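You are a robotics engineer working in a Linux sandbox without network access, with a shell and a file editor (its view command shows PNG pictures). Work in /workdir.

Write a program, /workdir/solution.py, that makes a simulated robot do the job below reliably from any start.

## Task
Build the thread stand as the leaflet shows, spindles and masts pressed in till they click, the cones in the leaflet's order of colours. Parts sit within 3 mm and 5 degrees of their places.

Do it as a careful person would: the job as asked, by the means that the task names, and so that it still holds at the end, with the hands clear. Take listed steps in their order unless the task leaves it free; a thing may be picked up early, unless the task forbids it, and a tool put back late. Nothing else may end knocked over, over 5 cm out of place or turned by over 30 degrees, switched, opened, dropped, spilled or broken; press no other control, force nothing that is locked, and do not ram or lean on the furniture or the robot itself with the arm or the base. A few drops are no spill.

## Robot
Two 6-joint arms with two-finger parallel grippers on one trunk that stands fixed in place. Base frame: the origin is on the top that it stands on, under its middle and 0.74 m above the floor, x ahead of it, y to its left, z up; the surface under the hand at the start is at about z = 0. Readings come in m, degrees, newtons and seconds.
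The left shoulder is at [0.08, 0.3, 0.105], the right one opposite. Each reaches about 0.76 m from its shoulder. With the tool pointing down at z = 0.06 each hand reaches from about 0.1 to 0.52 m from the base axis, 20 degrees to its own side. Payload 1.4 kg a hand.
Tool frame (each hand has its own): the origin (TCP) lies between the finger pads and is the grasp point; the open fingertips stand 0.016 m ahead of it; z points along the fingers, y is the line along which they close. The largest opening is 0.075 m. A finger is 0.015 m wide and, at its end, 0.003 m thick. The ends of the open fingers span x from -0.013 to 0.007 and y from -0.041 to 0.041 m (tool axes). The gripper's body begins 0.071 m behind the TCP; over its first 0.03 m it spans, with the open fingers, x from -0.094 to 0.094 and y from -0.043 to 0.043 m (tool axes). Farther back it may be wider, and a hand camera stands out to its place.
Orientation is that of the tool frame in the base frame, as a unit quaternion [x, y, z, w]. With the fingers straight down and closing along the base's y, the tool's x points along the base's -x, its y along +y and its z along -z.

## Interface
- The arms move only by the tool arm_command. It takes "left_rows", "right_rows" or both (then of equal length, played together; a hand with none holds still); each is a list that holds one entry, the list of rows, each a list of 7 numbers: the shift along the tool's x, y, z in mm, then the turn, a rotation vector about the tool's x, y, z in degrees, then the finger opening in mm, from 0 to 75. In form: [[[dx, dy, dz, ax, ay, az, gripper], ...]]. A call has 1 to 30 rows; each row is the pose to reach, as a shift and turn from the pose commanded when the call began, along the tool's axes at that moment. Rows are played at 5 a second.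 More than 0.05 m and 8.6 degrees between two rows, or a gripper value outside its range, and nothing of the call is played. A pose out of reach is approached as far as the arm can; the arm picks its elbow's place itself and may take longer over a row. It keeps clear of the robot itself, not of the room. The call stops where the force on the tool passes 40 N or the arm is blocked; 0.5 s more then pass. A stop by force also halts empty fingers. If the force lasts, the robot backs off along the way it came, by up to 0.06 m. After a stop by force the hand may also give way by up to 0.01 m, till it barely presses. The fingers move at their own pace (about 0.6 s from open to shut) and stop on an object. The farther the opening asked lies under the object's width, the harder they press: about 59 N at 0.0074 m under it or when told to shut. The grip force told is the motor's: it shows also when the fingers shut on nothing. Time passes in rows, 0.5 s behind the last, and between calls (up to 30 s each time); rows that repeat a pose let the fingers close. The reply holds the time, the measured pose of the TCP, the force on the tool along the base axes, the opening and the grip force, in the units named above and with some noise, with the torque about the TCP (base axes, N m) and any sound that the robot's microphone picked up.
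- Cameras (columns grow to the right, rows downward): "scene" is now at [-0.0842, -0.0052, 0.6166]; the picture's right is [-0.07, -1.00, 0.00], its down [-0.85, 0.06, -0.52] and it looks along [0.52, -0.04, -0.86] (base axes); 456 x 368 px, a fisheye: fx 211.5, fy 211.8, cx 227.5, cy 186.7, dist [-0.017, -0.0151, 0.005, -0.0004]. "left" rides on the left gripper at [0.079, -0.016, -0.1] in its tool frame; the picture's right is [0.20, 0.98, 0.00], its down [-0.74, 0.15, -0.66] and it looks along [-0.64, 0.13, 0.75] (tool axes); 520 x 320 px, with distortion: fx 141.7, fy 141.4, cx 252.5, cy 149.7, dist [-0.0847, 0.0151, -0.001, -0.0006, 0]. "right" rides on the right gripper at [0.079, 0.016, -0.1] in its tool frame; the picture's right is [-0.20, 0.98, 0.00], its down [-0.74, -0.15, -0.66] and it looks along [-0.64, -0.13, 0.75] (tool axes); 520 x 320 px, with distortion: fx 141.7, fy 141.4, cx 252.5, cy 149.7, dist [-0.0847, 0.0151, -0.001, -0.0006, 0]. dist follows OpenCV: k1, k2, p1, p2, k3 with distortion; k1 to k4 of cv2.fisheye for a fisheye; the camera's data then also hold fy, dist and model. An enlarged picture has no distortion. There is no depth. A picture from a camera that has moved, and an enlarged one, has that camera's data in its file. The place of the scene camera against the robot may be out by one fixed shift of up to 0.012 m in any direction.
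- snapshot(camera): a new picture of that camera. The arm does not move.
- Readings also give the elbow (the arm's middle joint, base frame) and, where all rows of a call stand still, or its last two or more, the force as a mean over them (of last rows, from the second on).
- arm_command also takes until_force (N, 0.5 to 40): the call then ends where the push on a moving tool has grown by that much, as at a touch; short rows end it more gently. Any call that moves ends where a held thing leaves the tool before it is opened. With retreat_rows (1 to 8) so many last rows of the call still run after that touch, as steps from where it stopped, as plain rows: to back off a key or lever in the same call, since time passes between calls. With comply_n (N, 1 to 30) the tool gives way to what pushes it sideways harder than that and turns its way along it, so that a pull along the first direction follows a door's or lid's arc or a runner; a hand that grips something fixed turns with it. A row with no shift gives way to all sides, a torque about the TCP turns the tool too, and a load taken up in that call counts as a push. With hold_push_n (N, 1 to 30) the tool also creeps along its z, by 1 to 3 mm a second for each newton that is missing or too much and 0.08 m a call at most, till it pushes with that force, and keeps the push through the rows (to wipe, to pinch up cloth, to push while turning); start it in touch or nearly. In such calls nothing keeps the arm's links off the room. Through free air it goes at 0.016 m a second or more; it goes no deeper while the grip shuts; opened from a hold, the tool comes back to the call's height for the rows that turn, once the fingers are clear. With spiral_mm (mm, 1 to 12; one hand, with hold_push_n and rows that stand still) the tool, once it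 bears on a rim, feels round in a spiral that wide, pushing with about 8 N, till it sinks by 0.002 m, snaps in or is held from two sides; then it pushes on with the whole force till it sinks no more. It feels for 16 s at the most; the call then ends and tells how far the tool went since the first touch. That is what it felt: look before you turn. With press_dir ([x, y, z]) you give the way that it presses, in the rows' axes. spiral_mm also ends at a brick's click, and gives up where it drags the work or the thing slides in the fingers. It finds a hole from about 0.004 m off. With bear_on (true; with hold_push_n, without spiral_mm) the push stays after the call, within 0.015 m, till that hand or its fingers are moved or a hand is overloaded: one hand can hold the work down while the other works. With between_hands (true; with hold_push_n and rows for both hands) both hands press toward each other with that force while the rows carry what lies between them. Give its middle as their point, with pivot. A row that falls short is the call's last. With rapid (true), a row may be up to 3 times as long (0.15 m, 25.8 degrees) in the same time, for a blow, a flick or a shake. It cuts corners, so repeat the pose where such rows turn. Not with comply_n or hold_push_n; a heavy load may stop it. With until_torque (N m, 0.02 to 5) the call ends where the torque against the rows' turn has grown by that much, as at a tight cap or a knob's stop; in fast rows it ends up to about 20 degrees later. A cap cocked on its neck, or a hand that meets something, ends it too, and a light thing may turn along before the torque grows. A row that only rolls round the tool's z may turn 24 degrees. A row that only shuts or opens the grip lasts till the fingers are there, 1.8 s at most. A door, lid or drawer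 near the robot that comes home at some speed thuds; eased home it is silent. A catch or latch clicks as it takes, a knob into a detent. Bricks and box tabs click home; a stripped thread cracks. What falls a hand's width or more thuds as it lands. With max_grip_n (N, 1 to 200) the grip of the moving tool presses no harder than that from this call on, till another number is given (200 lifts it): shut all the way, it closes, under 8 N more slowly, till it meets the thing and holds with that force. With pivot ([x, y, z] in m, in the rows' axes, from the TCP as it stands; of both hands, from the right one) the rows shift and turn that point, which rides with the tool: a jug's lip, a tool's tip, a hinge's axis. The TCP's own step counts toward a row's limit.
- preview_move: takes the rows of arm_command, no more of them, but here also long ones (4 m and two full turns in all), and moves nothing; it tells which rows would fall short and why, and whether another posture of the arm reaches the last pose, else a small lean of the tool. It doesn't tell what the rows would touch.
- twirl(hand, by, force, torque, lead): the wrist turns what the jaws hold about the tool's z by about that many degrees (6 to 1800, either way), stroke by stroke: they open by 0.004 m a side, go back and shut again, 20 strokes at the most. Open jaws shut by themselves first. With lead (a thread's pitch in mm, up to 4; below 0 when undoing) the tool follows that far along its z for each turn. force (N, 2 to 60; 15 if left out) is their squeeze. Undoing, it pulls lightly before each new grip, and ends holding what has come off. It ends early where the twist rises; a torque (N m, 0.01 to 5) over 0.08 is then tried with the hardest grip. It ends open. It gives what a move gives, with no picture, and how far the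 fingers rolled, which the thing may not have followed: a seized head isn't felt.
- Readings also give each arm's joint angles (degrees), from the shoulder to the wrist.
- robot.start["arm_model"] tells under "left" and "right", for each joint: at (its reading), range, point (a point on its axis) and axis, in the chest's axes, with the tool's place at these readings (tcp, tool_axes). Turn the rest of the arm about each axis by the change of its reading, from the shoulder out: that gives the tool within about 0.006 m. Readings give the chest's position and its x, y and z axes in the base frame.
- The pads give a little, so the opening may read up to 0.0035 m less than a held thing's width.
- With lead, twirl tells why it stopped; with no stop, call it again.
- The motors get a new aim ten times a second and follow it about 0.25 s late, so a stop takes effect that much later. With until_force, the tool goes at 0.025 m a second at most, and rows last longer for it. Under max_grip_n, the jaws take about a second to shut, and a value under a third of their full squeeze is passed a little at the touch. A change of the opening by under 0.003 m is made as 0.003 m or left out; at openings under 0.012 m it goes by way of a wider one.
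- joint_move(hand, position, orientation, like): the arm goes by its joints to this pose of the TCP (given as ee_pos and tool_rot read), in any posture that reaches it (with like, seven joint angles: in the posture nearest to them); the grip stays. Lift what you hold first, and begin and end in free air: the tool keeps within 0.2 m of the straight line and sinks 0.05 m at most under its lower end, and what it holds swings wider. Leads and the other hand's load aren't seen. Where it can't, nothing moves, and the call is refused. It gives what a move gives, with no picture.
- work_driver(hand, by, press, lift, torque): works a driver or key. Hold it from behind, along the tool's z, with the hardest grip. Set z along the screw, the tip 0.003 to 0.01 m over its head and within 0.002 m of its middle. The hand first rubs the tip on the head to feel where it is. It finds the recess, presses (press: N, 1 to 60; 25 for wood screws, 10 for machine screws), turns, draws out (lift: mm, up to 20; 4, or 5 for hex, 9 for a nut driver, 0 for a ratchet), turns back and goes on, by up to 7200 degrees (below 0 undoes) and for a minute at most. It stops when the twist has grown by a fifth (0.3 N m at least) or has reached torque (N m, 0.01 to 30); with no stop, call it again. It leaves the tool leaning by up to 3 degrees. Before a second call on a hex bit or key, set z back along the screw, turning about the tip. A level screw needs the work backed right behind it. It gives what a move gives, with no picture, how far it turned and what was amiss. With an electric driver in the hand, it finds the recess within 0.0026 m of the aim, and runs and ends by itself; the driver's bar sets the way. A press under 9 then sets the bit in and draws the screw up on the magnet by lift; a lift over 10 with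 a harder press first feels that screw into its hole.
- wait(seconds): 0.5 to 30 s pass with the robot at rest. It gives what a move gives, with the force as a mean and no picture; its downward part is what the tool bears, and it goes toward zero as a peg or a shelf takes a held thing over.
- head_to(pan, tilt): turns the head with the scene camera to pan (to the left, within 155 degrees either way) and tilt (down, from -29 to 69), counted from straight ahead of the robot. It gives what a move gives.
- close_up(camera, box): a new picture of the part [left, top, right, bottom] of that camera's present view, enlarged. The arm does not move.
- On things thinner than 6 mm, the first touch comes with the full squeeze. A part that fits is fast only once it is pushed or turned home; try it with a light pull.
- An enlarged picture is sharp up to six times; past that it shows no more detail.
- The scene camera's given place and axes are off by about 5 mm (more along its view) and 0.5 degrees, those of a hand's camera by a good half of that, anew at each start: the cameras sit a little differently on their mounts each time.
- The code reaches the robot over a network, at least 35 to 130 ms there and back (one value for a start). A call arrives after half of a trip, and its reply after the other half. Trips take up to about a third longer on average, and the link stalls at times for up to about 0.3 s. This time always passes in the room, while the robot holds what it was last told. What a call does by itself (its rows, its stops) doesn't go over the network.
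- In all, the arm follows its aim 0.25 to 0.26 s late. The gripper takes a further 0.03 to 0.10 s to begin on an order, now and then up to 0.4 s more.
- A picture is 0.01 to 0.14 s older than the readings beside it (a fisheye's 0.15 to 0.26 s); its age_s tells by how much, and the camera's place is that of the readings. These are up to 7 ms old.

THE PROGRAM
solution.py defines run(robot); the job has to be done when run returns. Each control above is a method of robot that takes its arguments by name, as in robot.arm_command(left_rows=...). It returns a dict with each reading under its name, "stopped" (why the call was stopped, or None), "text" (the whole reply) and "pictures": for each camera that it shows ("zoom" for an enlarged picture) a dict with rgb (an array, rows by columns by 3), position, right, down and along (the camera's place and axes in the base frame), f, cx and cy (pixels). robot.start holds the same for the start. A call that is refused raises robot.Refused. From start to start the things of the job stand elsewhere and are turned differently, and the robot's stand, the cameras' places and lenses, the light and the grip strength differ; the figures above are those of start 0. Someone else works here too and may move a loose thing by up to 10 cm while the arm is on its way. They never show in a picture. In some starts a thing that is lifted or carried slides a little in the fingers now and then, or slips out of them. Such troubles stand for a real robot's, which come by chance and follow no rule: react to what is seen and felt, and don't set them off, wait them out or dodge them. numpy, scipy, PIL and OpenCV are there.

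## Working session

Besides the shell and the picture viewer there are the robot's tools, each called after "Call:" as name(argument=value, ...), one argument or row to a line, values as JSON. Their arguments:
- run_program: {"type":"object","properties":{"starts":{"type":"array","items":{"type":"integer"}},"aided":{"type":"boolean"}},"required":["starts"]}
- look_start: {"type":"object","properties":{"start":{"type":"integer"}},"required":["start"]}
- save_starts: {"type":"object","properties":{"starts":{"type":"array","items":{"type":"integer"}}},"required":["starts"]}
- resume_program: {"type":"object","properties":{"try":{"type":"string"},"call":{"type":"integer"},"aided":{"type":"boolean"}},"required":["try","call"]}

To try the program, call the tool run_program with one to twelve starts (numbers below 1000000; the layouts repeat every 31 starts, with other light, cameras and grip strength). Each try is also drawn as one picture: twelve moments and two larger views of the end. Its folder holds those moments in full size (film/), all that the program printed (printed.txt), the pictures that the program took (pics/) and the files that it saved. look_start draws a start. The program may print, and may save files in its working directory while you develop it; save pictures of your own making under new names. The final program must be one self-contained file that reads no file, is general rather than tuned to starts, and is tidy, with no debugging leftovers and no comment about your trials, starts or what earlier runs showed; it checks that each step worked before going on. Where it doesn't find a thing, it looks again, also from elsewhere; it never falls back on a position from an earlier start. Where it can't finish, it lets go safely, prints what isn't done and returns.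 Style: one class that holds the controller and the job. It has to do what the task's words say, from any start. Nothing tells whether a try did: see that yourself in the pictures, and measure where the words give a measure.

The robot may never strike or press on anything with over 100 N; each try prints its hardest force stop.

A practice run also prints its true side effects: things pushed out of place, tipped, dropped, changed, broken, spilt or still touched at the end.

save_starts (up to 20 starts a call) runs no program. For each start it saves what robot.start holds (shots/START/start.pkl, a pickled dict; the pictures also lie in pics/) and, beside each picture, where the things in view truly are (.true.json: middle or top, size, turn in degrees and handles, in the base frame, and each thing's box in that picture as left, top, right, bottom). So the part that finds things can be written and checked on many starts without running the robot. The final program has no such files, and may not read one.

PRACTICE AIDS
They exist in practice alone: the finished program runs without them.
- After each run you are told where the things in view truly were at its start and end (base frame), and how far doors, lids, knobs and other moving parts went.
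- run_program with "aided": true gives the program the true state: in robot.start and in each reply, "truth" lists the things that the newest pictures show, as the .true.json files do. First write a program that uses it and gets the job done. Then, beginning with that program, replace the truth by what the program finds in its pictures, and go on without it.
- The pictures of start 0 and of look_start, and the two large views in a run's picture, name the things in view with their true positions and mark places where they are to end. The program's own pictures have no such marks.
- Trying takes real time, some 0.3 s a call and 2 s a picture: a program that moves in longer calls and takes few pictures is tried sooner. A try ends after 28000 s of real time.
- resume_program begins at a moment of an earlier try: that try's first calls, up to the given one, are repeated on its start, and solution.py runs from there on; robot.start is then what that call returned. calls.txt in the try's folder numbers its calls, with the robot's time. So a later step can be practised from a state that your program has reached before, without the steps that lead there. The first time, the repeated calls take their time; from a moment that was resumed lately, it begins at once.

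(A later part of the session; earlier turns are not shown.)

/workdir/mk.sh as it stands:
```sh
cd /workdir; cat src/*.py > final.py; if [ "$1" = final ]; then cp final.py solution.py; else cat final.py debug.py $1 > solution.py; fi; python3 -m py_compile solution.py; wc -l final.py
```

```bash
cd /workdir && cat src/60_plan.py; cat show.sh rep.py rep2.py; ls runs | tail -5
```

```text
# ---------------------------------------------------------------- planning

GRIP_HEIGHTS = {'spindle': (0.066, 0.082, 0.05), 'mast': (0.115, 0.135, 0.08), 'holder': (0.024, 0.032, 0.04),
                'cone': (0.06, 0.07, 0.05, 0.036, 0.022)}
FRICTION = np.array([0.2, 0.5, 0.5, 0.35, 0.4, 0.4])
JERK = np.array([0.12, 0.25, 0.35, 0.12, 0.08, 0.08])
SHOULDER = np.eye(6)[1]
WEIGHT = {'spindle': 0.2, 'mast': 1.0, 'holder': 0.15, 'cone': 0.85, 'bar': 1.1}
STIFFNESS = np.array([80.0, 80.0, 80.0, 10.0, 10.0, 10.0])
ALLOWANCE = {'ground': 0.008, 'robot': -0.019}
NEVER = 60.0


@lru_cache(maxsize=None)
def hand_points(hand, millimetres):
    solids = hand_solids(hand, millimetres / 1000)
    return np.vstack([s.surface(0.007 if k in (0, 3) else 0.014) for k, s in enumerate(solids)])


def clearances(P, obstacles, enough=0.03):
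    """For each set of points in P, its least distance from the obstacles."""
    x, y, z = across = np.ascontiguousarray(P.reshape(-1, 3).T)
    gaps, lowest, highest = np.full(len(x), enough), across.min(1), across.max(1)
    boxes = np.array([thing.box for thing in obstacles]) + [[-enough], [enough]]
    for k in np.flatnonzero(((boxes[:, 0] < highest) & (boxes[:, 1] > lowest)).all(1)):
        (x0, y0, z0), (x1, y1, z1) = boxes[k]
        near = np.flatnonzero((x > x0) & (x < x1) & (y > y0) & (y < y1) & (z > z0) & (z < z1))
        if len(near):
            distances = obstacles[k].distance(across[:, near].T)
            if obstacles[k].kind == 'ground':
                distances = np.minimum(distances, 3 * distances)
            gaps[near] = np.minimum(gaps[near], distances + ALLOWANCE.get(obstacles[k].kind, 0))
    return gaps.reshape(P.shape[:2]).min(1)


def room_along(hand, joints, points, obstacles):
    """The room that the arm and the points on its tool have at each of these postures."""
    T, bends, axes = arm_chain(hand, joints)
    P = points @ T[:, :3, :3].transpose(0, 2, 1) + T[:, None, :3, 3]
    wrist = bends[:, 4:5] + axes[:, 4:5] * [[0], [0.065]]
    bones = np.concatenate([np.linspace(bends[:, 2], bends[:, 3], 6, axis=1), wrist], axis=1)
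    upper, Q = (bends[:, 2] - bends[:, 1]) / UPPER_ARM, P - bends[:, None, 1]
    along = (Q @ upper[..., None])[..., 0]
    aside = np.sqrt(np.maximum(np.einsum('ijk,ijk->ij', Q, Q) - along ** 2, 0))
    own = corner_distance(aside - 0.068, abs(along - UPPER_ARM / 2) - UPPER_ARM / 2 - 0.034).min(1) - 0.006
    return np.min([clearances(P, obstacles, 0.04), clearances(bones, obstacles, 0.09) - 0.045, own], axis=0)


class Grip:
    """A way to hold a part: the tool's pose in the part's frame, the width between the pads, and its cost."""

    def __init__(self, T, width, cost=0.0):
        self.T, self.width, self.cost = T, width, cost
        self.camera_below = T[2, 0] < 0.05

    def eased(self):
        """A holder rights itself, so a hand that leans far may let it go on the edge of its flange."""
        toward = unit(self.T[:3, 2] * [1, 1, 0])
        tip = np.clip(angle_between(self.T[:3, 2], -UP) - 35, 0, 30)
        return Grip(pose(0.02 * toward, turn(cross(UP, toward), tip)) @ pose(-0.02 * toward) @ self.T, self.width)


def grip_depths(kind, lean):
    """How far ahead of the TCP the part's axis may pass. A tapered part bears on the fingers' ends, and a lying
    rod is pinched by their very corners."""
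    if kind == 'holder':
        return [0.01]
    if kind == 'cone':
        return [0, 0.007] if abs(lean) > 45 else [0.007]
    if abs(lean) > 45:
        ahead = np.sign(lean) * tool_axes(0, lean)[0]
        return [0.016 + (max(-0.010 * ahead[0], 0.005 * ahead[0]) - 0.0028) / ahead[2]]
    return [0, 0.01] if abs(lean) > 25 else [0]


@lru_cache(maxsize=None)
def grips(kind):
    part, found = Thing(kind, np.eye(4)), []
    if kind == 'bar':
        for roll, width in ((0, 0.022), (90, 0.012), (270, 0.012)):
            for lean, depth, along in product(range(-40, 41, 5), (0.005, 0.010), 0.029 * np.arange(-3, 4)):
                T = pose(part.middle + [0, along, 0], turn([0, 1, 0], roll) @ tool_axes(90, lean)) @ pose([0, 0, -depth])
                found.append(Grip(T, width, (lean / 30) ** 2 + 50 * depth + 35 * abs(along) + (3 if roll else 0)))
    else:
        leans = [*range(-130, -60, 10), *range(-60, 70, 5), *range(70, 141, 10)]
        for (rank, height), lean in product(enumerate(GRIP_HEIGHTS[kind]), leans):
            depths = grip_depths(kind, lean) if rank < 2 or abs(lean) > 45 else []
            for depth in depths:
                T = pose([0, 0, height], tool_axes(0, lean)) @ pose([0 if kind in RODS else 0.002, 0, -depth])
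                solid = next(s for s in part.solids if s.z1 > height - 0.006)
                width = 2 * np.interp(height - 0.006, [solid.z0, solid.z1], [solid.r0, solid.r1])
                awkward = min(((abs(lean) - 10) / 20) ** 2, 1 + abs(lean) / 50)
                found.append(Grip(T, width, awkward + 0.5 * rank + 60 * (depth - depths[0]) + (lean < 0)))
    body = np.vstack([s.surface(0.01) for hand in SIDE for s in hand_solids(hand, 0)[6:]])
    return sorted((g for g in found if part.distance(apply(g.T, body)).min() > 0.008), key=lambda g: g.cost)


def pushing(hand, q, point, force):
    """The joint command under which the soft arm, standing at q, pushes `point` of its tool down."""
    T, points, axes = arm_chain(hand, q)
    lever = (T[..., :3, :3] @ point + T[..., :3, 3])[..., None, :] - points
    return q - np.degrees((axes[..., 0] * lever[..., 1] - axes[..., 1] * lever[..., 0]) * force / STIFFNESS)


def bearing(arm, q):
    """The joint command under which the arm stays at q with what it holds."""
    return pushing(arm.hand, q, arm.held.centre, -WEIGHT[arm.held.kind]) if arm.held else q


def posture_costs(arm, T, push=None):
    """How awkward the arm is at each of these tool poses; `push` is a point of the tool that has to press."""
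    q = joints_for(arm.hand, T) - np.degrees(arm.x[:6])
    margin = joint_margin(q)
    if push is not None:
        margin = np.minimum(margin, joint_margin(pushing(arm.hand, q, push, 25)))
    costs = np.maximum(0, (9 - margin) / 4) ** 2 + (q[..., 4] / 50) ** 2 + (q[..., 5] / 70) ** 2
    return np.where(margin < 2.5, NEVER, costs)


# A pose T of the tool at its work, with the straight way `free` by which the open hand comes or leaves, the
# straight way `carry` by which it brings or lifts the part, and the slot that it serves.
Way = namedtuple('Way', 'cost T free carry opening slot')
Plan = namedtuple('Plan', 'cost arm part grip take put targets')


def sight_costs(arm, T, foot, eye):
    """Aiming needs the part's foot in plain view of the scene camera, and the hand's camera to look across."""
    P, place = hand_points(arm.hand, 20) - foot, apply(T[0], foot)
    aside = np.sqrt(((P * P).sum(1) - (unit(eye - place) @ T[:, :3, :3] @ P.T) ** 2).min(1))
    across = abs(wrap(heading(place - eye) - heading(place - (T @ arm.mount)[:, :3, 3]), 180))
    return 3 * np.clip((0.025 - aside) / 0.02, 0, 1) + 1.5 * np.clip((65 - across) / 40, 0, 1)


def crowding_cost(room):
    return max(0, (0.013 - room) / 0.004) ** 2 + max(0, -room / 0.001)


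def best_way(arm, part, grip, carry, obstacles, bound=NEVER, eye=None, press=False):
    """The cheapest way to have the part, where it is, in this grip. `eye` is to see the part's foot."""
    foot, lying = inverse(grip.T)[:3, 3], part.kind != 'bar' and part.lean > 45
    spins = np.arange(0, 360, 180 if part.kind == 'bar' else 10)
    if lying:
        spins = heading(-part.T[2, :3]) - heading(grip.T[:3, 2]) + np.array([0, -8, 8])
    T = part.T @ pose(np.zeros(3), about(2, np.radians(spins))) @ grip.T
    costs = np.where(T[:, 2, 2] < 0.2, posture_costs(arm, T, foot if press else None), NEVER)
    T, costs = T[costs < bound], costs[costs < bound]
    if len(T) == 0:
        return None
    frees = np.array([-0.075 * T[:, :3, 2], np.tile(0.07 * UP, (len(T), 1))])
    costs = np.maximum(costs, posture_costs(arm, shifted(T, carry)))
    costs = np.maximum(costs, posture_costs(arm, shifted(T, frees))) + [[0], [0.2]] + lying * (T[:, 2, 1] / 0.2) ** 2
    costs[1, abs(T[:, 2, 1]) > 0.3] = NEVER
    for S in arm.shunned:
        costs += 3 * ((np.linalg.norm(T[:, :3, 3] - S[:3, 3], axis=1) < 0.025) & ((T * S)[:, :3, :3].sum((1, 2)) > 2.93))
    if eye is not None and part.kind != 'bar':
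        costs += sight_costs(arm, T, foot, eye - 0.7 * carry)

    @lru_cache(maxsize=None)
    def room(k, opening, way=None):
        steps = [0 * carry] if way is None else [*np.outer((0.15, 0.3, 0.5, 0.75, 1), frees[way, k]),
                                                 *np.outer((0.3, 0.65, 1), carry)]
        joints = joints_for(arm.hand, shifted(T[k], np.array(steps)))
        return room_along(arm.hand, joints, hand_points(arm.hand, round(opening * 1000)), obstacles).min()

    best = None
    for way, k in zip(*np.unravel_index(np.argsort(costs, axis=None), costs.shape)):
        for extra, spare in ((0, 0.024), (0.4, 0.015), (1.5, 0.009)):
            cost, opening = costs[way, k] + extra, min(grip.width + spare, 0.075)
            if cost >= bound or room(k, opening) < -0.015:
                break
            if cost + crowding_cost(room(k, opening)) < bound:
                cost += crowding_cost(min(room(k, opening), room(k, opening, way)))
                if cost < bound:
                    best, bound = Way(cost, T[k], frees[way, k], carry, opening, None), cost
    return best


def raised(hand, T, height):
    """Joints for the tool this much higher, leaning outward as far as it must to reach."""
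    outward = unit(cross(T[:3, 3] - arm_foot(hand), UP))
    leans = Rot.from_rotvec(np.outer(np.radians(np.arange(0, 61, 5)), outward)).as_matrix()
    q = joints_for(hand, pose(T[:3, 3] + height * UP, leans @ T[:3, :3]))
    return np.clip(q[np.argmax(np.minimum(joint_margin(q), 6))], JOINT_LOW + 2, JOINT_HIGH - 2)


def through(hand, postures):
    """Postures in short steps from the first through the others."""
    path = [postures[0]]
    for a, b in zip(postures, postures[1:]):
        distance, angle = gap(tool_pose(hand, a), tool_pose(hand, b))
        count = int(max(distance / 0.025, angle / 6, abs(b - a).max() / 5)) + 1
        path += list(np.linspace(a, b, count + 1)[1:])


def route(hand, start, goal, points, obstacles):
    """Postures from one tool pose to another that keep clear of the obstacles, or as clear as can be."""
    a, b = (joints_for(hand, T) for T in (start, goal))
    heights = (0, 0.03, 0.07, 0.12, 0.18)
    vias = [[raised(hand, T, h) for T, h in ((start, i), (goal, j)) if h]
            for i, j in sorted(product(heights, heights), key=sum)]
    random = np.random.default_rng(0)
    for _ in range(60):
        ends = vias[random.integers(len(heights) ** 2)]
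        middle = raised(hand, tool_pose(hand, (a + b) / 2 + random.normal(size=6) * 18), random.uniform(0, 0.2))
        vias.append(ends[:1] + [middle] + ends[1:])
    best = (np.inf, None)
    for via in vias:
        path = through(hand, [a, *via, b])
        room, gone = room_along(hand, path, points, obstacles), np.arange(len(path))
        wanted = np.minimum(0.028, np.minimum(room[0] + 0.004 * gone, room[-1] + 0.004 * gone[::-1]))
        lack = (wanted - room).max()
        if lack < best[0]:
            best = (lack, path)
        if lack < 0.003:
            break
    return best[1]
# show.sh RUN START FROM TO [grep-v pattern]
awk -v a=$3 -v b=$4 '$1+0>=a && $1+0<=b' runs/$1_start$2/log.txt | grep -Ev "${5:-zzzz}" | sed 's/\. / /g; s/\.\]/]/g; s/  */ /g' | cut -c1-${6:-135}
"""short report of a run: python3 rep.py 014 [starts]"""
import sys,glob,re
for d in sorted(glob.glob(f'/workdir/runs/{sys.argv[1]}_start*'),key=lambda d:int(d.split('start')[-1])):
    s=d.split('start')[-1]
    if len(sys.argv)>2 and s not in sys.argv[2].split(','): continue
    L=open(d+'/log.txt').read().split('\n'); out=[]; aims={}; last=None
    for l in L:
        if 'AIM' in l: k=l.split('AIM ')[1]; aims[k]=aims.get(k,0)+1
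        elif '===' in l:
            last=l
            if re.search(r'lean (4[5-9]|[5-9]\d|1\d\d) ',l) or 'free' in l or float(re.search(r'cost ([\d.]+)',l).group(1))>9: out.append(l); last=None
        elif 'PRINT' in l and 'is built' not in l or 'Error' in l or 'TEXT' in l and ('snap' not in l or 'thud' in l) and 'reach' not in l and 'left the tool' not in l:
            if last: out.append(last); last=None
            out.append(l)
    print('---',s,'aims',{k:v for k,v in aims.items() if v>1})
    for l in out[:24]: print(re.sub(r'\s+',' ',l.replace('a free place','free').replace('trying again:','').replace('PRINT','!').replace('. ',' ').replace('.]',']').replace('=== ',''))[:175])
"""events of a run: python3 rep2.py 017 start [from] [to]"""
import sys,re
L=open(f'/workdir/runs/{sys.argv[1]}_start{sys.argv[2]}/log.txt').read().split('\n')
a=int(sys.argv[3]) if len(sys.argv)>3 else 0; b=int(sys.argv[4]) if len(sys.argv)>4 else 99999
pat=sys.argv[5] if len(sys.argv)>5 else r'===|PRINT|found (spindle|mast)'
for l in L:
    if l[:4].strip().isdigit() and a<=int(l[:4])<=b and re.search(pat,l):
        print(re.sub(r'\s+',' ',l.replace('a free place','free').replace('trying again:','').replace('PRINT','!').replace('. ',' ').replace('.]',']').replace('=== ','').replace(' steel',''))[:165])
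018_start74
018_start76
018_start79
018_start80
018_start81
```

```bash
cd /workdir && cp -r src src_v6 && (cat x_drop.py; echo "DROPS={'spindle':(1,2)}; CAP=380") > x_smoke.py && sh mk.sh x_smoke.py
```

```text
2267 final.py
```

Call:
run_program(
  starts=[66,76,64,81],
  aided=true,
)

```text
start 66: the program ran to its end; ended at 430 s after 380 calls; force stops 0; side effects: stand spindle3 is still touched; picture: runs/019_start66/film.png
truly, at the start (base frame, m): stand base middle [0.358, -0.1, 0.018], turned -90.0 degrees; cone holder middle [0.458, 0.062, 0.031], turned 177.0 degrees; machine cone middle [0.476, 0.233, 0.054], turned 156.0 degrees; cone holder middle [0.48, -0.027, 0.031], turned 0.0 degrees; machine cone middle [0.295, 0.212, 0.054], turned 50.0 degrees; cone holder middle [0.459, -0.239, 0.031], turned 42.0 degrees; machine cone middle [0.114, 0.092, 0.019], turned 92.0 degrees; cone holder middle [0.457, -0.115, 0.031], turned 150.0 degrees; machine cone middle [0.218, 0.208, 0.054], turned -173.0 degrees; cone holder middle [0.566, -0.399, 0.031], turned -44.0 degrees; machine cone middle [0.385, 0.247, 0.054], turned -37.0 degrees; guide bar middle [0.177, -0.17, 0.006], turned 90.0 degrees; spindle middle [0.244, -0.35, 0.071], turned 0.0 degrees; spindle middle [0.286, -0.35, 0.071], turned 0.0 degrees; spindle middle [0.328, -0.35, 0.071], turned 0.0 degrees; spindle middle [0.37, -0.35, 0.071], turned 0.0 degrees
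truly, at the end (base frame, m): stand base middle [0.358, -0.1, 0.018], turned -90.0 degrees; cone holder middle [0.458, 0.062, 0.031], turned 177.0 degrees; machine cone middle [0.476, 0.233, 0.054], turned 155.0 degrees; cone holder middle [0.48, -0.027, 0.031], turned 0.0 degrees; machine cone middle [0.295, 0.212, 0.054], turned 50.0 degrees; cone holder middle [0.459, -0.239, 0.031], turned 42.0 degrees; machine cone middle [0.114, 0.092, 0.019], turned 92.0 degrees; cone holder middle [0.459, -0.127, 0.031], turned 153.0 degrees; machine cone middle [0.218, 0.208, 0.054], turned -173.0 degrees; machine cone middle [0.385, 0.247, 0.054], turned -37.0 degrees; guide bar middle [0.177, -0.17, 0.006], turned 90.0 degrees; spindle middle [0.491, -0.094, 0.009], turned 47.0 degrees; spindle middle [0.355, 0.14, 0.009], turned -90.0 degrees; spindle middle [0.368, 0.016, 0.065], turned 80.0 degrees; spindle middle [0.367, -0.042, 0.097], turned 70.0 degrees; thread stand board middle [0.465, -0.1, 0.003], turned -90.0 degrees
CRASH ution.py", line 2286, in g
    if NC[0]==CAP: raise RuntimeError('call cap')
                   ^^^^^^^^^^^^^^^^^^^^^^^^^^^^^^
RuntimeError: call cap

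start 76: the program ran to its end; ended at 445 s after 380 calls; force stops 0; side effects: stand spindle4 is still touched; picture: runs/019_start76/film.png
truly, at the start (base frame, m): stand base middle [0.339, -0.106, 0.018], turned -88.0 degrees; cone holder middle [0.481, 0.166, 0.031], turned 155.0 degrees; machine cone middle [0.47, -0.104, 0.054], turned -69.0 degrees; cone holder middle [0.26, 0.212, 0.031], turned 2.0 degrees; machine cone middle [0.084, 0.102, 0.019], turned 91.0 degrees; cone holder middle [0.44, 0.048, 0.031], turned -177.0 degrees; machine cone middle [0.191, 0.228, 0.054], turned -91.0 degrees; cone holder middle [0.508, -0.435, 0.031], turned -109.0 degrees; machine cone middle [0.274, 0.123, 0.054], turned 46.0 degrees; cone holder middle [0.401, -0.424, 0.031], turned 175.0 degrees; machine cone middle [0.34, 0.313, 0.019], turned 167.0 degrees; guide bar middle [0.223, -0.122, 0.024], turned -90.0 degrees; spindle middle [0.232, -0.359, 0.071], turned 2.0 degrees; spindle middle [0.274, -0.358, 0.071], turned 2.0 degrees; spindle middle [0.316, -0.357, 0.071], turned 2.0 degrees; spindle middle [0.358, -0.356, 0.071], turned 2.0 degrees
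truly, at the end (base frame, m): stand base middle [0.339, -0.106, 0.018], turned -88.0 degrees; cone holder middle [0.481, 0.166, 0.031], turned 155.0 degrees; machine cone middle [0.47, -0.104, 0.054], turned -69.0 degrees; cone holder middle [0.26, 0.212, 0.031], turned 2.0 degrees; machine cone middle [0.084, 0.102, 0.019], turned 91.0 degrees; cone holder middle [0.44, 0.048, 0.031], turned -177.0 degrees; machine cone middle [0.191, 0.228, 0.054], turned -91.0 degrees; cone holder middle [0.508, -0.435, 0.031], turned -109.0 degrees; machine cone middle [0.274, 0.123, 0.054], turned 46.0 degrees; cone holder middle [0.401, -0.424, 0.031], turned 175.0 degrees; machine cone middle [0.34, 0.313, 0.019], turned 167.0 degrees; guide bar middle [0.223, -0.122, 0.024], turned -90.0 degrees; spindle middle [0.398, -0.356, 0.109], turned 1.0 degrees; mast middle [0.442, -0.354, 0.104], turned 2.0 degrees; mast middle [0.484, -0.352, 0.104], turned 2.0 degrees; spindle block middle [0.358, -0.356, 0.021], turned -88.0 degrees
CRASH ution.py", line 2286, in g
    if NC[0]==CAP: raise RuntimeError('call cap')
                   ^^^^^^^^^^^^^^^^^^^^^^^^^^^^^^
RuntimeError: call cap

start 64: the program ran to its end; ended at 412 s after 380 calls; force stops 0; side effects: none; picture: runs/019_start64/film.png
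truly, at the start (base frame, m): stand base middle [0.35, -0.106, 0.018], turned -90.0 degrees; cone holder middle [0.468, 0.103, 0.031], turned -18.0 degrees; machine cone middle [0.477, 0.202, 0.054], turned -5.0 degrees; cone holder middle [0.474, 0.038, 0.031], turned -167.0 degrees; machine cone middle [0.235, 0.21, 0.054], turned -122.0 degrees; cone holder middle [0.471, -0.105, 0.031], turned 0.0 degrees; machine cone middle [0.197, 0.133, 0.054], turned -8.0 degrees; cone holder middle [0.47, -0.032, 0.031], turned 174.0 degrees; machine cone middle [0.314, 0.124, 0.054], turned -95.0 degrees; cone holder middle [0.414, -0.446, 0.031], turned -75.0 degrees; machine cone middle [0.381, 0.189, 0.054], turned 112.0 degrees; guide bar middle [0.203, -0.078, 0.017], turned 112.0 degrees; spindle middle [0.236, -0.357, 0.071], turned 0.0 degrees; spindle middle [0.278, -0.357, 0.071], turned 0.0 degrees; spindle middle [0.32, -0.356, 0.071], turned 0.0 degrees; spindle middle [0.362, -0.356, 0.071], turned 0.0 degrees
truly, at the end (base frame, m): stand base middle [0.35, -0.106, 0.018], turned -90.0 degrees; cone holder middle [0.468, 0.102, 0.031], turned -18.0 degrees; machine cone middle [0.477, 0.202, 0.054], turned -5.0 degrees; cone holder middle [0.474, 0.038, 0.031], turned -167.0 degrees; machine cone middle [0.235, 0.21, 0.054], turned -122.0 degrees; cone holder middle [0.471, -0.106, 0.031], turned 0.0 degrees; machine cone middle [0.197, 0.133, 0.054], turned -8.0 degrees; cone holder middle [0.47, -0.033, 0.031], turned 174.0 degrees; machine cone middle [0.314, 0.124, 0.054], turned -95.0 degrees; cone holder middle [0.414, -0.446, 0.031], turned -75.0 degrees; machine cone middle [0.381, 0.189, 0.054], turned 112.0 degrees; guide bar middle [0.202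, -0.078, 0.017], turned 112.0 degrees; spindle middle [0.096, -0.109, 0.003], turned 135.0 degrees; mast middle [0.446, -0.356, 0.104], turned 0.0 degrees; mast middle [0.488, -0.355, 0.104], turned 0.0 degrees; pink banded cone middle [0.065, 0.605, 0.048], turned 0.0 degrees
CRASH ution.py", line 2286, in g
    if NC[0]==CAP: raise RuntimeError('call cap')
                   ^^^^^^^^^^^^^^^^^^^^^^^^^^^^^^
RuntimeError: call cap

start 81: the program ran to its end; ended at 356 s after 380 calls; force stops 0; side effects: none; picture: runs/019_start81/film.png
truly, at the start (base frame, m): stand base middle [0.352, -0.138, 0.018], turned -92.0 degrees; cone holder middle [0.477, 0.004, 0.031], turned -2.0 degrees; machine cone middle [0.414, 0.095, 0.054], turned -2.0 degrees; cone holder middle [0.481, 0.079, 0.031], turned 135.0 degrees; machine cone middle [0.273, 0.105, 0.054], turned -100.0 degrees; cone holder middle [0.48, -0.077, 0.031], turned -34.0 degrees; machine cone middle [0.469, 0.166, 0.054], turned -89.0 degrees; cone holder middle [0.448, -0.165, 0.031], turned -88.0 degrees; machine cone middle [0.198, 0.096, 0.054], turned -9.0 degrees; cone holder middle [0.449, -0.293, 0.031], turned -164.0 degrees; machine cone middle [0.158, 0.258, 0.019], turned -154.0 degrees; guide bar middle [0.192, -0.155, 0.012], turned -86.0 degrees; spindle middle [0.231, -0.385, 0.071], turned -2.0 degrees; spindle middle [0.273, -0.386, 0.071], turned -2.0 degrees; mast middle [0.437, -0.388, 0.104], turned -1.0 degrees; mast middle [0.483, -0.392, 0.104], turned -2.0 degrees
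truly, at the end (base frame, m): stand base middle [0.352, -0.138, 0.018], turned -92.0 degrees; cone holder middle [0.477, 0.004, 0.031], turned -2.0 degrees; machine cone middle [0.414, 0.095, 0.054], turned -2.0 degrees; cone holder middle [0.481, 0.079, 0.031], turned 135.0 degrees; machine cone middle [0.273, 0.105, 0.054], turned -100.0 degrees; cone holder middle [0.48, -0.077, 0.031], turned -34.0 degrees; machine cone middle [0.469, 0.166, 0.054], turned -89.0 degrees; cone holder middle [0.448, -0.165, 0.031], turned -88.0 degrees; machine cone middle [0.198, 0.096, 0.054], turned -9.0 degrees; cone holder middle [0.449, -0.293, 0.031], turned -164.0 degrees; machine cone middle [0.158, 0.258, 0.019], turned -154.0 degrees; guide bar middle [0.192, -0.155, 0.012], turned -86.0 degrees; mast middle [0.436, -0.387, 0.104], turned -1.0 degrees; mast middle [0.482, -0.392, 0.104], turned -2.0 degrees; pink banded cone middle [0.065, 0.555, 0.048], turned 0.0 degrees; orange banded cone middle [0.065, 0.477, 0.048], turned 70.0 degrees
CRASH ution.py", line 2286, in g
    if NC[0]==CAP: raise RuntimeError('call cap')
                   ^^^^^^^^^^^^^^^^^^^^^^^^^^^^^^
RuntimeError: call cap
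```

```bash
cd /workdir; for s in 66 76 64 81; do echo "--- $s"; python3 rep2.py 019 $s 0 9999 '===|PRINT|found (spindle|mast)|glimpse|rested|hangs|hover' | grep -v hover | cut -c1-150 | head -40; done
```

```text
--- 66
 68 spindle -> spindle 1 0s cost 2.0 right [ 242 -353 71] lean 1 grip 20/82 | take 0.9 p[ 243 -353 102] hd -50 tilt 19 open 21 | put 0.3 p[368 14 96] 
 79 hangs False
 81 ! FORCED DROP spindle p[419 -86 319] hd 29 tilt 44
 82 ! the held thing left the tool (forced)
 125 glimpse None spindle [490.8 -96.9 9 ] lean 90 match 0.88 seen 0.00 TE [-0.5 -0.1 0 ] 90 11s
 125 glimpse None spindle [490.6 -97.2 9 ] lean 90 match 0.87 seen 0.00 TE [-0.7 -0.4 -0 ] 90 11s
 125 glimpse None spindle [491.3 -97.9 9 ] lean 90 match 0.80 seen 0.00 TE [ 0 -1.1 -0 ] 90 11s
 125 glimpse None spindle [431.7 -66.7 42.8] lean 46 match 0.77 seen 0.00 TE none 11s
 125 glimpse None spindle [431.7 -66.8 42.4] lean 46 match 0.72 seen 0.00 TE none 11s
 125 glimpse None spindle [460.4 -79.4 23.3] lean 73 match 0.67 seen 0.00 TE [-31 17.3 14.3] 90 11s
 129 rested [491 -96.7 9 ] lean 90 m 0.70 TE [-0.4 0.1 0 ] 90
 129 found spindle [490.5 -98.5 7.2] lean 90 TE [-0.8 -1.7 -1.8] 90 12s
 130 spindle -> spindle 1 0s cost 1.1 right [ 284 -353 71] lean 1 grip 20/82 | take 0.1 p[ 285 -353 102] hd 1 tilt 19 open 30 | put 0.3 p[368 14 96] h
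 142 hangs False
 143 ! FORCED DROP spindle p[387 -42 148] hd 70 tilt 20
 144 ! the held thing left the tool (forced)
 188 glimpse None spindle [399.4 -82.2 31.7] lean 51 match 0.60 seen 0.00 TE [-3 14.2 -1.3] 90 12s
 188 glimpse None spindle [397 -68.7 31.7] lean 51 match 0.60 seen 0.00 TE [-5.5 27.7 -1.3] 90 12s
 188 glimpse None spindle [399.4 -95.1 33 ] lean 90 match 0.47 seen 0.00 TE [-2.9 1.4 -0 ] 90 12s
 188 glimpse None spindle [398.8 -90.5 33 ] lean 90 match 0.47 seen 0.00 TE [-3.5 5.9 0 ] 90 12s
 188 glimpse None spindle [398.7 -90.7 33 ] lean 90 match 0.46 seen 0.00 TE [-3.6 5.7 0 ] 90 12s
 188 glimpse None spindle [400.2 -98 33 ] lean 90 match 0.39 seen 0.00 TE [-2.1 -1.6 0 ] 90 12s
 192 rested [398.5 -85.7 33 ] lean 90 m 0.36 TE [-3.8 10.7 0 ] 90
 192 found spindle [396.7 -86 32.9] lean 90 TE [-5.7 10.4 -0.1] 90 13s
 193 spindle -> spindle 1 15s cost 13.1 right [397 -86 33] lean 90 grip 55/77 | take 10.3 p[ 405 -112 49] hd 114 tilt 36 open 30 | put 0.7 p[362 -1 91
 209 rested [398.8 -87 33 ] lean 90 m 0.35 TE [-3.6 9.5 -0 ] 90
 242 ! the right arm stopped: stopped in row 2 (right hand): the arm was blocked; the commanded pose is now the measured one
 265 ! spindle 1 does not click, so it may be upside down
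 315 glimpse None spindle [354.9 137.9 9 ] lean 90 match 0.86 seen 0.00 TE [-1.3 0.1 0 ] 90 11s
 315 glimpse None spindle [354.7 137.9 9 ] lean 90 match 0.85 seen 0.00 TE [-1.5 0.1 0 ] 90 11s
 315 glimpse None spindle [367.8 134.3 23.5] lean 119 match 0.81 seen 0.00 TE [11.6 -3.4 14.5] 90 11s
 315 glimpse None spindle [316.4 134.2 27.5] lean 126 match 0.78 seen 0.00 TE none 11s
 315 glimpse None spindle [309.3 138.6 9 ] lean 90 match 0.45 seen 0.00 TE none 11s
 315 glimpse None spindle [390.4 138 9 ] lean 90 match 0.43 seen 0.00 TE [34.1 0.4 0 ] 90 11s
 321 rested [354.9 137.8 9 ] lean 90 m 0.04 TE [-1.3 0.1 -0 ] 90
 324 rested [354.9 137.9 9 ] lean 90 m 0.86 TE [-1.3 0.1 0 ] 90
 324 found spindle [353.5 136.1 8.9] lean 90 TE [-2.7 -1.6 -0.1] 90 12s
 326 spindle -> spindle 1 0s cost 1.1 right [ 326 -352 70] lean 1 grip 20/82 | take 0.0 p[ 326 -353 102] hd 1 tilt 20 open 30 | put 0.3 p[368 14 96] h
 338 hangs False
 366 spindle -> spindle 2 0s cost 1.0 right [ 368 -353 71] lean 1 grip 20/82 | take 0.0 p[ 369 -353 102] hd 2 tilt 19 open 30 | put 0.2 p[367 -44 96] 
--- 76
 63 spindle -> spindle 1 0s cost 1.9 right [ 244 -358 70] lean 1 grip 20/82 | take 0.8 p[ 244 -358 102] hd -48 tilt 19 open 21 | put 0.3 p[357 12 96] 
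 74 hangs False
 75 ! FORCED DROP spindle p[360 13 202] hd 71 tilt 28
 76 ! the held thing left the tool (forced)
 119 glimpse None spindle [334.1 -17.3 33 ] lean 90 match 0.62 seen 0.00 TE [4 4.7 0 ] 90 9s
 119 glimpse None spindle [317.8 -35.1 31.6] lean 130 match 0.56 seen 0.00 TE [-12.2 -13.1 -1.4] 90 9s
 119 glimpse None spindle [339.6 -12.5 30.5] lean 138 match 0.54 seen 0.00 TE [ 9.5 9.6 -2.5] 90 9s
 124 rested [335.5 -15.7 33.1] lean 90 m 0.60 TE [5.4 6.4 0.1] 90
 124 found spindle [334.1 -16.4 33.2] lean 90 TE [4 5.7 0.2] 90 10s
 126 spindle -> spindle 1 13s cost 16.6 left [334 -16 33] lean 90 grip 70/72 | take 12.4 p[349 -1 49] hd -133 tilt 20 open 30 | put 1.8 p[356 28 86] h
 131 rested [335.4 -15.5 33 ] lean 90 m 0.61 TE [5.3 6.6 0 ] 90
 137 ! FORCED DROP spindle p[356 27 188] hd -88 tilt 69
 138 ! the held thing left the tool (forced)
 181 glimpse None spindle [381.9 2.9 31.8] lean 54 match 0.67 seen 0.00 TE [-20.3 19.3 -1.2] 90 10s
 181 glimpse None spindle [381.9 3 31.7] lean 54 match 0.67 seen 0.00 TE [-20.3 19.4 -1.3] 90 10s
 181 glimpse None spindle [417 -33.3 37.5] lean 54 match 0.66 seen 0.00 TE [ 15.1 -16.7 4.5] 90 10s
 181 glimpse None spindle [398.7 -13.9 33.5] lean 86 match 0.62 seen 0.00 TE [-3.4 2.6 0.5] 90 10s
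 181 glimpse None spindle [398.8 -13.5 33.4] lean 86 match 0.61 seen 0.00 TE [-3.3 3 0.4] 90 10s
 186 rested [382.7 2.5 33 ] lean 90 m 0.38 TE [-19.4 18.9 -0 ] 90
 186 found spindle [383.9 1.8 32.7] lean 90 TE [-18.3 18.2 -0.3] 90 11s
 188 spindle -> free 14s cost 24.7 left [384 2 33] lean 90 grip 110/77 | take 8.0 p[404 -15 47] hd -64 tilt 22 open 30 | put 12.9 p[410 196 23] hd 47 
 193 rested [387.5 -2.4 33 ] lean 90 m 0.45 TE [-14.7 14 0 ] 90
 245 glimpse None spindle [405.5 192.3 9 ] lean 90 match 0.87 seen 0.00 TE [-1.9 0.9 -0 ] 90 10s
 245 glimpse None spindle [405.2 192.1 9.1] lean 90 match 0.87 seen 0.00 TE [-2.2 0.7 0.1] 90 10s
 245 glimpse None spindle [354.1 155.7 42.8] lean 134 match 0.78 seen 0.00 TE none 10s
 245 glimpse None spindle [354.2 155.9 42.8] lean 134 match 0.76 seen 0.00 TE none 10s
 250 rested [405.1 192.5 9 ] lean 90 m 0.85 TE [-2.3 1 0 ] 90
 250 found spindle [402.5 193.9 8.5] lean 90 TE [-4.9 2.4 -0.5] 90 11s
 252 spindle -> spindle 1 0s cost 1.1 right [ 286 -357 71] lean 1 grip 20/82 | take 0.1 p[ 286 -357 102] hd 4 tilt 19 open 30 | put 0.3 p[357 12 96] h
 263 hangs False
 297 spindle -> spindle 2 0s cost 0.8 right [ 327 -355 71] lean 1 grip 15/82 | take 0.0 p[ 328 -355 102] hd 4 tilt 14 open 30 | put 0.2 p[358 -46 96] 
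 308 hangs False
 332 spindle -> spindle 3 0s cost 1.0 right [ 370 -354 71] lean 1 grip 20/82 | take 0.0 p[ 370 -355 102] hd 4 tilt 19 open 30 | put 0.2 p[ 360 -104 96
 343 hangs False
 369 spindle -> spindle 4 1s cost 2.6 right [ 412 -353 71] lean 2 grip 45/66 | take 0.1 p[ 412 -354 86] hd 3 tilt 44 open 30 | put 0.6 p[ 362 -162 80]
--- 64
 60 spindle -> spindle 1 0s cost 1.7 right [ 228 -354 70] lean 1 grip 15/82 | take 0.9 p[ 228 -354 102] hd -70 tilt 14 open 30 | put 0.3 p[349 14 96] 
 71 hangs False
 72 ! FORCED DROP spindle p[ 312 -364 205] hd -76 tilt 42
 73 ! the held thing left the tool (forced)
 115 glimpse None spindle [ 270.3 -444.8 9.9] lean 82 match 0.85 seen 0.00 TE [-2.7 -5.4 0.9] 90 9s
 115 glimpse None spindle [ 270.3 -444.5 9.9] lean 82 match 0.84 seen 0.00 TE [-2.7 -5.1 0.9] 90 9s
 115 glimpse None spindle [ 251.3 -385.2 43.7] lean 44 match 0.79 seen 0.00 TE none 9s
 115 glimpse None spindle [ 253.2 -385 43 ] lean 46 match 0.78 seen 0.00 TE none 9s
 119 rested [ 270.6 -444.4 9.9] lean 82 m 0.85 TE [-2.4 -5 0.9] 90
 119 found spindle [ 268.3 -445.8 9.7] lean 98 TE [-4.8 -6.4 0.7] 90 10s
 120 spindle -> spindle 1 0s cost 1.7 right [ 269 -353 70] lean 0 grip 15/82 | take 0.8 p[ 269 -353 102] hd -69 tilt 15 open 30 | put 0.3 p[349 14 96]
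 131 hangs False
 132 ! FORCED DROP spindle p[ 355 -222 170] hd -1 tilt 11
 133 ! the held thing left the tool (forced)
 176 glimpse None spindle [ 396.9 -207 43 ] lean 135 match 0.62 seen 0.00 TE [-18.5 2.5 17 ] 112 11s
 176 glimpse None spindle [ 402.2 -206.4 40.9] lean 131 match 0.61 seen 0.00 TE [-13.2 3.1 14.9] 112 11s
 176 glimpse None spindle [ 404.8 -205.7 40.1] lean 130 match 0.58 seen 0.00 TE [-10.5 3.8 14.1] 112 11s
 176 glimpse None spindle [ 399.2 -213.1 32.1] lean 118 match 0.44 seen 0.00 TE [-16.2 -3.6 6.1] 112 11s
 180 rested [ 397.7 -206.5 42.5] lean 134 m 0.08 TE [-17.6 3 16.5] 112
 184 rested [ 397.5 -206.3 42.7] lean 134 m 0.07 TE [-17.8 3.2 16.7] 112
 188 rested [ 402.3 -209.2 35.7] lean 135 m 0.02 TE [-13.1 0.2 9.7] 112
 192 rested [ 407.1 -211.7 29.5] lean 112 m 0.34 TE [-8.3 -2.3 3.5] 112
 192 found spindle [ 407.2 -211.8 29.1] lean 68 TE [-8.2 -2.4 3.1] 112 14s
 193 spindle -> spindle 1 0s cost 0.9 right [ 311 -353 71] lean 0 grip 15/82 | take 0.0 p[ 311 -353 102] hd -0 tilt 15 open 30 | put 0.3 p[349 14 96] 
 215 hangs False
 254 spindle -> spindle 2 0s cost 0.8 right [ 354 -353 70] lean 0 grip 15/82 | take 0.0 p[ 353 -353 102] hd 1 tilt 15 open 30 | put 0.2 p[349 -44 96] 
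 266 hangs False
 304 spindle -> spindle 3 1s cost 2.2 right [ 396 -352 71] lean 0 grip 25/82 | take 0.9 p[ 396 -352 102] hd 0 tilt 25 open 30 | put 0.2 p[ 349 -102 96
 316 hangs False
 349 spindle -> free 14s cost 18.7 right [ 268 -446 10] lean 98 grip 120/42 | take 1.7 p[ 268 -440 24] hd -87 tilt 22 open 30 | put 12.6 p[ 83 -110 17
 352 rested [ 271.2 -445.2 9.2] lean 92 m 0.62 TE [-1.8 -5.8 0.2] 90
 357 rested [ 270.7 -442.3 9 ] lean 90 m 0.74 TE [-2.3 -3 -0 ] 90
--- 81
 63 spindle -> spindle 1 0s cost 1.6 right [ 238 -380 71] lean 1 grip 15/82 | take 0.7 p[ 239 -380 102] hd -74 tilt 14 open 30 | put 0.3 p[373 -17 96]
 74 hangs False
 75 ! FORCED DROP spindle p[ 284 -417 314] hd -53 tilt 48
 76 ! the held thing left the tool (forced)
 178 spindle -> spindle 1 0s cost 1.0 right [ 280 -381 70] lean 1 grip 15/82 | take 0.1 p[ 280 -381 102] hd -0 tilt 14 open 30 | put 0.3 p[373 -17 96]
 189 hangs False
 190 ! FORCED DROP spindle p[ 345 -422 439] hd -39 tilt 67
 191 ! the held thing left the tool (forced)
 294 spindle -> spindle 1 0s cost 0.9 right [ 322 -382 70] lean 0 grip 15/82 | take 0.1 p[ 322 -382 102] hd -2 tilt 15 open 30 | put 0.3 p[373 -17 96]
 316 hangs False
```

```bash
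cd /workdir && sh show.sh 019 66 188 270 'reg|track|hover' | head -80; ls runs/019_start66/dbg | grep -E '^0(19|20|21|22|23|24|25|26)' | grep jpg
```

```text
 188 glimpse None spindle [399.4 -82.2 31.7] lean 51 match 0.60 seen 0.00 TE [-3 14.2 -1.3] 90 12s
 188 glimpse None spindle [397 -68.7 31.7] lean 51 match 0.60 seen 0.00 TE [-5.5 27.7 -1.3] 90 12s
 188 glimpse None spindle [399.4 -95.1 33 ] lean 90 match 0.47 seen 0.00 TE [-2.9 1.4 -0 ] 90 12s
 188 glimpse None spindle [398.8 -90.5 33 ] lean 90 match 0.47 seen 0.00 TE [-3.5 5.9 0 ] 90 12s
 188 glimpse None spindle [398.7 -90.7 33 ] lean 90 match 0.46 seen 0.00 TE [-3.6 5.7 0 ] 90 12s
 188 glimpse None spindle [400.2 -98 33 ] lean 90 match 0.39 seen 0.00 TE [-2.1 -1.6 0 ] 90 12s
 189 travel right p[ 456 -253 240] hd 49 tilt 34 err [ 0.4 -1.7 -1.9] 0.1s
 192 rested [398.5 -85.7 33 ] lean 90 m 0.36 TE [-3.8 10.7 0 ] 90
 192 fit spindle d [-0.6 0.2 0 ] [-0 0 0.5] m 0.54 s 1.00 dr [-1.7 -0.6 -0.2] nv 2 c [398.3 -85.4 33.1] lean 89.9 TE [-4 11 0.1] 90
 192 found spindle [396.7 -86 32.9] lean 90 TE [-5.7 10.4 -0.1] 90 13s
 193 travel right p[ 8 -667 289] hd -98 tilt 33 err [ 2.6 1.2 -3.6] 0.1s
 193 === spindle steel -> spindle 1 15s cost 13.1 right [397 -86 33] lean 90 grip 55/77 | take 10.3 p[ 405 -112 49] hd 114 tilt 36 open
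 194 travel right p[ 287 -202 230] hd -2 tilt 25 err [ 1.9 -0.8 0.6] 0.1s
 196 travel right p[ 367 -152 270] hd 26 tilt 35 err [-1.4 -0.2 -2.7] 0.0s
 198 travel right p[367 -72 230] hd 12 tilt 40 err [-1.9 -1.4 -1.1] 0.0s
 200 travel right p[ 417 -202 230] hd 35 tilt 25 err [-0.5 2.9 -0.3] 0.0s
 202 travel right p[ 366 -402 250] hd 10 tilt 30 err [ 0.9 1 -1.6] 0.0s
 204 travel right p[ 8 -667 289] hd -98 tilt 33 err [ 0.6 -1.2 0.3] 0.1s
 206 travel right p[ 405 -112 119] hd 114 tilt 36 err [ 0 -4 -0.4] 0.1s
 209 rested [398.8 -87 33 ] lean 90 m 0.35 TE [-3.6 9.5 -0 ] 90
 209 fit spindle d [ 0 -1.6 -0.2] [-0.1 0 0.4] m 0.56 s 0.88 dr [2.2 0.6 0.2] nv 2 c [399.1 -88.4 32.9] lean 89.9 TE [-3.2 8 -0.1] 90
 210 glide [ 409.2 -113.4 101.4] err [-0.9 -0.6 0.3] F [-1.8 -0.8 0.4] w 29.7
 211 glide [ 409.2 -113.4 59.4] err [-2 -0.6 0.4] F [ 0.2 -0.3 0.9] w 29.7
 212 settle 1 [-0 -0.1 0.4]
 213 glide [ 409.2 -113.4 44.9] err [-0.1 0.4 1.8] F [-0.1 0 1.3] w 29.7
 214 fingers 4.6
 215 glide [ 415.4 -112.1 86.7] err [ 0.2 0.4 -4.7] F [-0.3 -0.3 -1.4] w 4.6
 217 travel right p[363 0 125] hd 71 tilt 55 err [-0.2 -1.4 0 ] 0.1s
 220 fit spindle d [ 0.1 -1.3 0.3] [ 0 -0.1 0 ] m 0.50 s 0.58 dr [0 0 0] nv 2 c [367.1 10.6 98.6] lean 0.3 TE [-1.6 -0.1 -8.4] 0
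 221 AIM spindle 1
 224 fit spindle d [ 0 0 -0.9] [ 0 -0 0] m 0.50 s 0.59 dr [ 0 -0 0] nv 2 c [367.1 10.6 97.7] lean 0.3 TE [-1.7 -0.1 -9.3] 0
 225 glide [362.5 1.3 114.8] err [-1.7 -1.5 -1.2] F [ 1.1 -0.9 0.6] w 4.6
 229 settle 4 [0.1 0.2 0.1]
 232 fit spindle d [ 0.2 0.3 -1.9] [ 0 -0 -0] m 0.59 s 0.60 dr [-0 0 -0] nv 2 c [367.6 14 85.5] lean 0.9 TE [ -1.1 0.3 -10.5] 1
 233 dip [0.9 0.6 4.9] -> [-0.4 -0.1 -4.9]
 234 glide [362.6 1.1 99.8] err [-1 -0.9 0.5] F [0.2 0.4 1.3] w 4.6
 235 press [-2.6 -2.8 3.1] F [ 1.2 -0.5 5.6] w 4.6
 236 press [-2.8 -3.3 2.4] F [ 0.5 0.5 11.4] w 4.6
 237 press [-4 -3.8 0.8] F [ 0.2 -1.7 13.9] w 4.6
 238 press [-4.5 -4.8 -0.5] F [-1 -1 16] w 4.6
 239 press [-7.3 -6.3 -5.3] F [ 0.5 -1.1 19.4] w 4.6
 240 TEXT ['stopped in row 2 (right hand): the arm was blocked; the commanded pose is now the measured one'] w 0.0751 0.0046
 241 press [-7.5 -5.3 18 ] F [ 0.4 -1.2 -1.1] w 4.6
 241 glide [362.9 3.4 129.5] err [ -8.8 -9.4 -18 ] F [ 0.4 -1.2 -1.1] w 4.6
 242 press [-16.9 -14.4 21.1] F [-0.5 0.5 -2.3] w 4.6
 242 glide [357.9 -2.4 130.2] err [ -9.4 -9.1 -14.9] F [-0.5 0.5 -2.3] w 4.6
 242 PRINT trying again: the right arm stopped: stopped in row 2 (right hand): the arm was blocked; the commanded pose is now the measu
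 243 press [-25.8 -22.3 38 ] F [-0.7 -0.3 -1.1] w 4.6
 244 resync right True
 245 press [-3.1 0.7 34.4] F [-0.5 -1.2 1.1] w 4.6
 245 travel right p[367 0 128] hd 91 tilt 55 err [-3.4 1.1 0.5] 0.0s
 248 fit spindle d [ 0.2 -0.6 1 ] [-0.4 -0.2 0 ] m 0.56 s 0.60 dr [-0 -0 -0] nv 2 c [363.9 14.6 100.6] lean 0.6 TE [-1.8 -0.1 -9.4] 1
 249 AIM spindle 1
 252 fit spindle d [-0 -0.2 0.3] [-0 -0 0] m 0.57 s 0.60 dr [ 0 -0 0] nv 2 c [363.9 14.5 100.9] lean 0.6 TE [-1.8 -0.2 -9.1] 1
 253 press [-0.7 -0.5 23.1] F [0.3 1 0.7] w 4.6
 253 glide [367.1 0.4 115.3] err [-1.3 -1 0.1] F [0.3 1 0.7] w 4.6
 254 press [-0.3 -0.1 23.6] F [-1.5 -0.6 -1 ] w 4.6
 255 press [-0.3 -0.1 23.3] F [-1.3 -0.6 0.6] w 4.6
 256 press [ 0.8 0.5 23.7] F [-0.7 0 0.2] w 4.6
 256 settle 3 [-0.2 -0 -0.6]
 259 fit spindle d [ 0 -0.1 -2.2] [-0.3 0 0.1] m 0.56 s 0.62 dr [ 0 -0 0] nv 2 c [367.3 14.7 85.7] lean 0.8 TE [ -1.4 0 -12.3] 1
 260 press [-1.4 -0.4 8.3] F [-1.5 0.1 0.5] w 4.6
 260 dip [0.4 0.9 5.2] -> [-1.4 -0.4 -7.7]
 261 press [-0.9 -1.4 3.8] F [2.1 1.4 0.3] w 4.6
 261 glide [367.3 0 100.5] err [-0.9 -1.4 -2.2] F [2.1 1.4 0.3] w 4.6
 262 press [-0.8 -4.4 -1.1] F [0.4 1.6 2.7] w 4.9
 263 press [ 0.1 -6.1 -8.4] F [1.3 2.3 6.8] w 4.9
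 264 press [ 1 -4.8 -6.6] F [3.2 0.4 0.8] w 4.9
 265 glide [367.3 0 118.5] err [ 1 -0.2 -3.1] F [ 0.7 -0.7 -1.3] w 4.9
 265 PRINT trying again: spindle 1 does not click, so it may be upside down
 267 travel right p[338 137 63] hd -0 tilt 34 err [-0.8 0.1 0.9] 0.3s
 270 fit spindle d [0.4 0.2 0.1] [-0 0.6 -0.3] m 0.51 s 0.32 dr [0 0 0] nv 2 c [367.7 138.1 49.2] lean 90.8 TE [11.5 -0.6 1.2] 87
0192_029_spindle.jpg
0209_030_spindle.jpg
0220_031_spindle.jpg
0224_032_spindle.jpg
0232_033_spindle.jpg
0248_034_spindle.jpg
0252_035_spindle.jpg
0259_036_spindle.jpg
```

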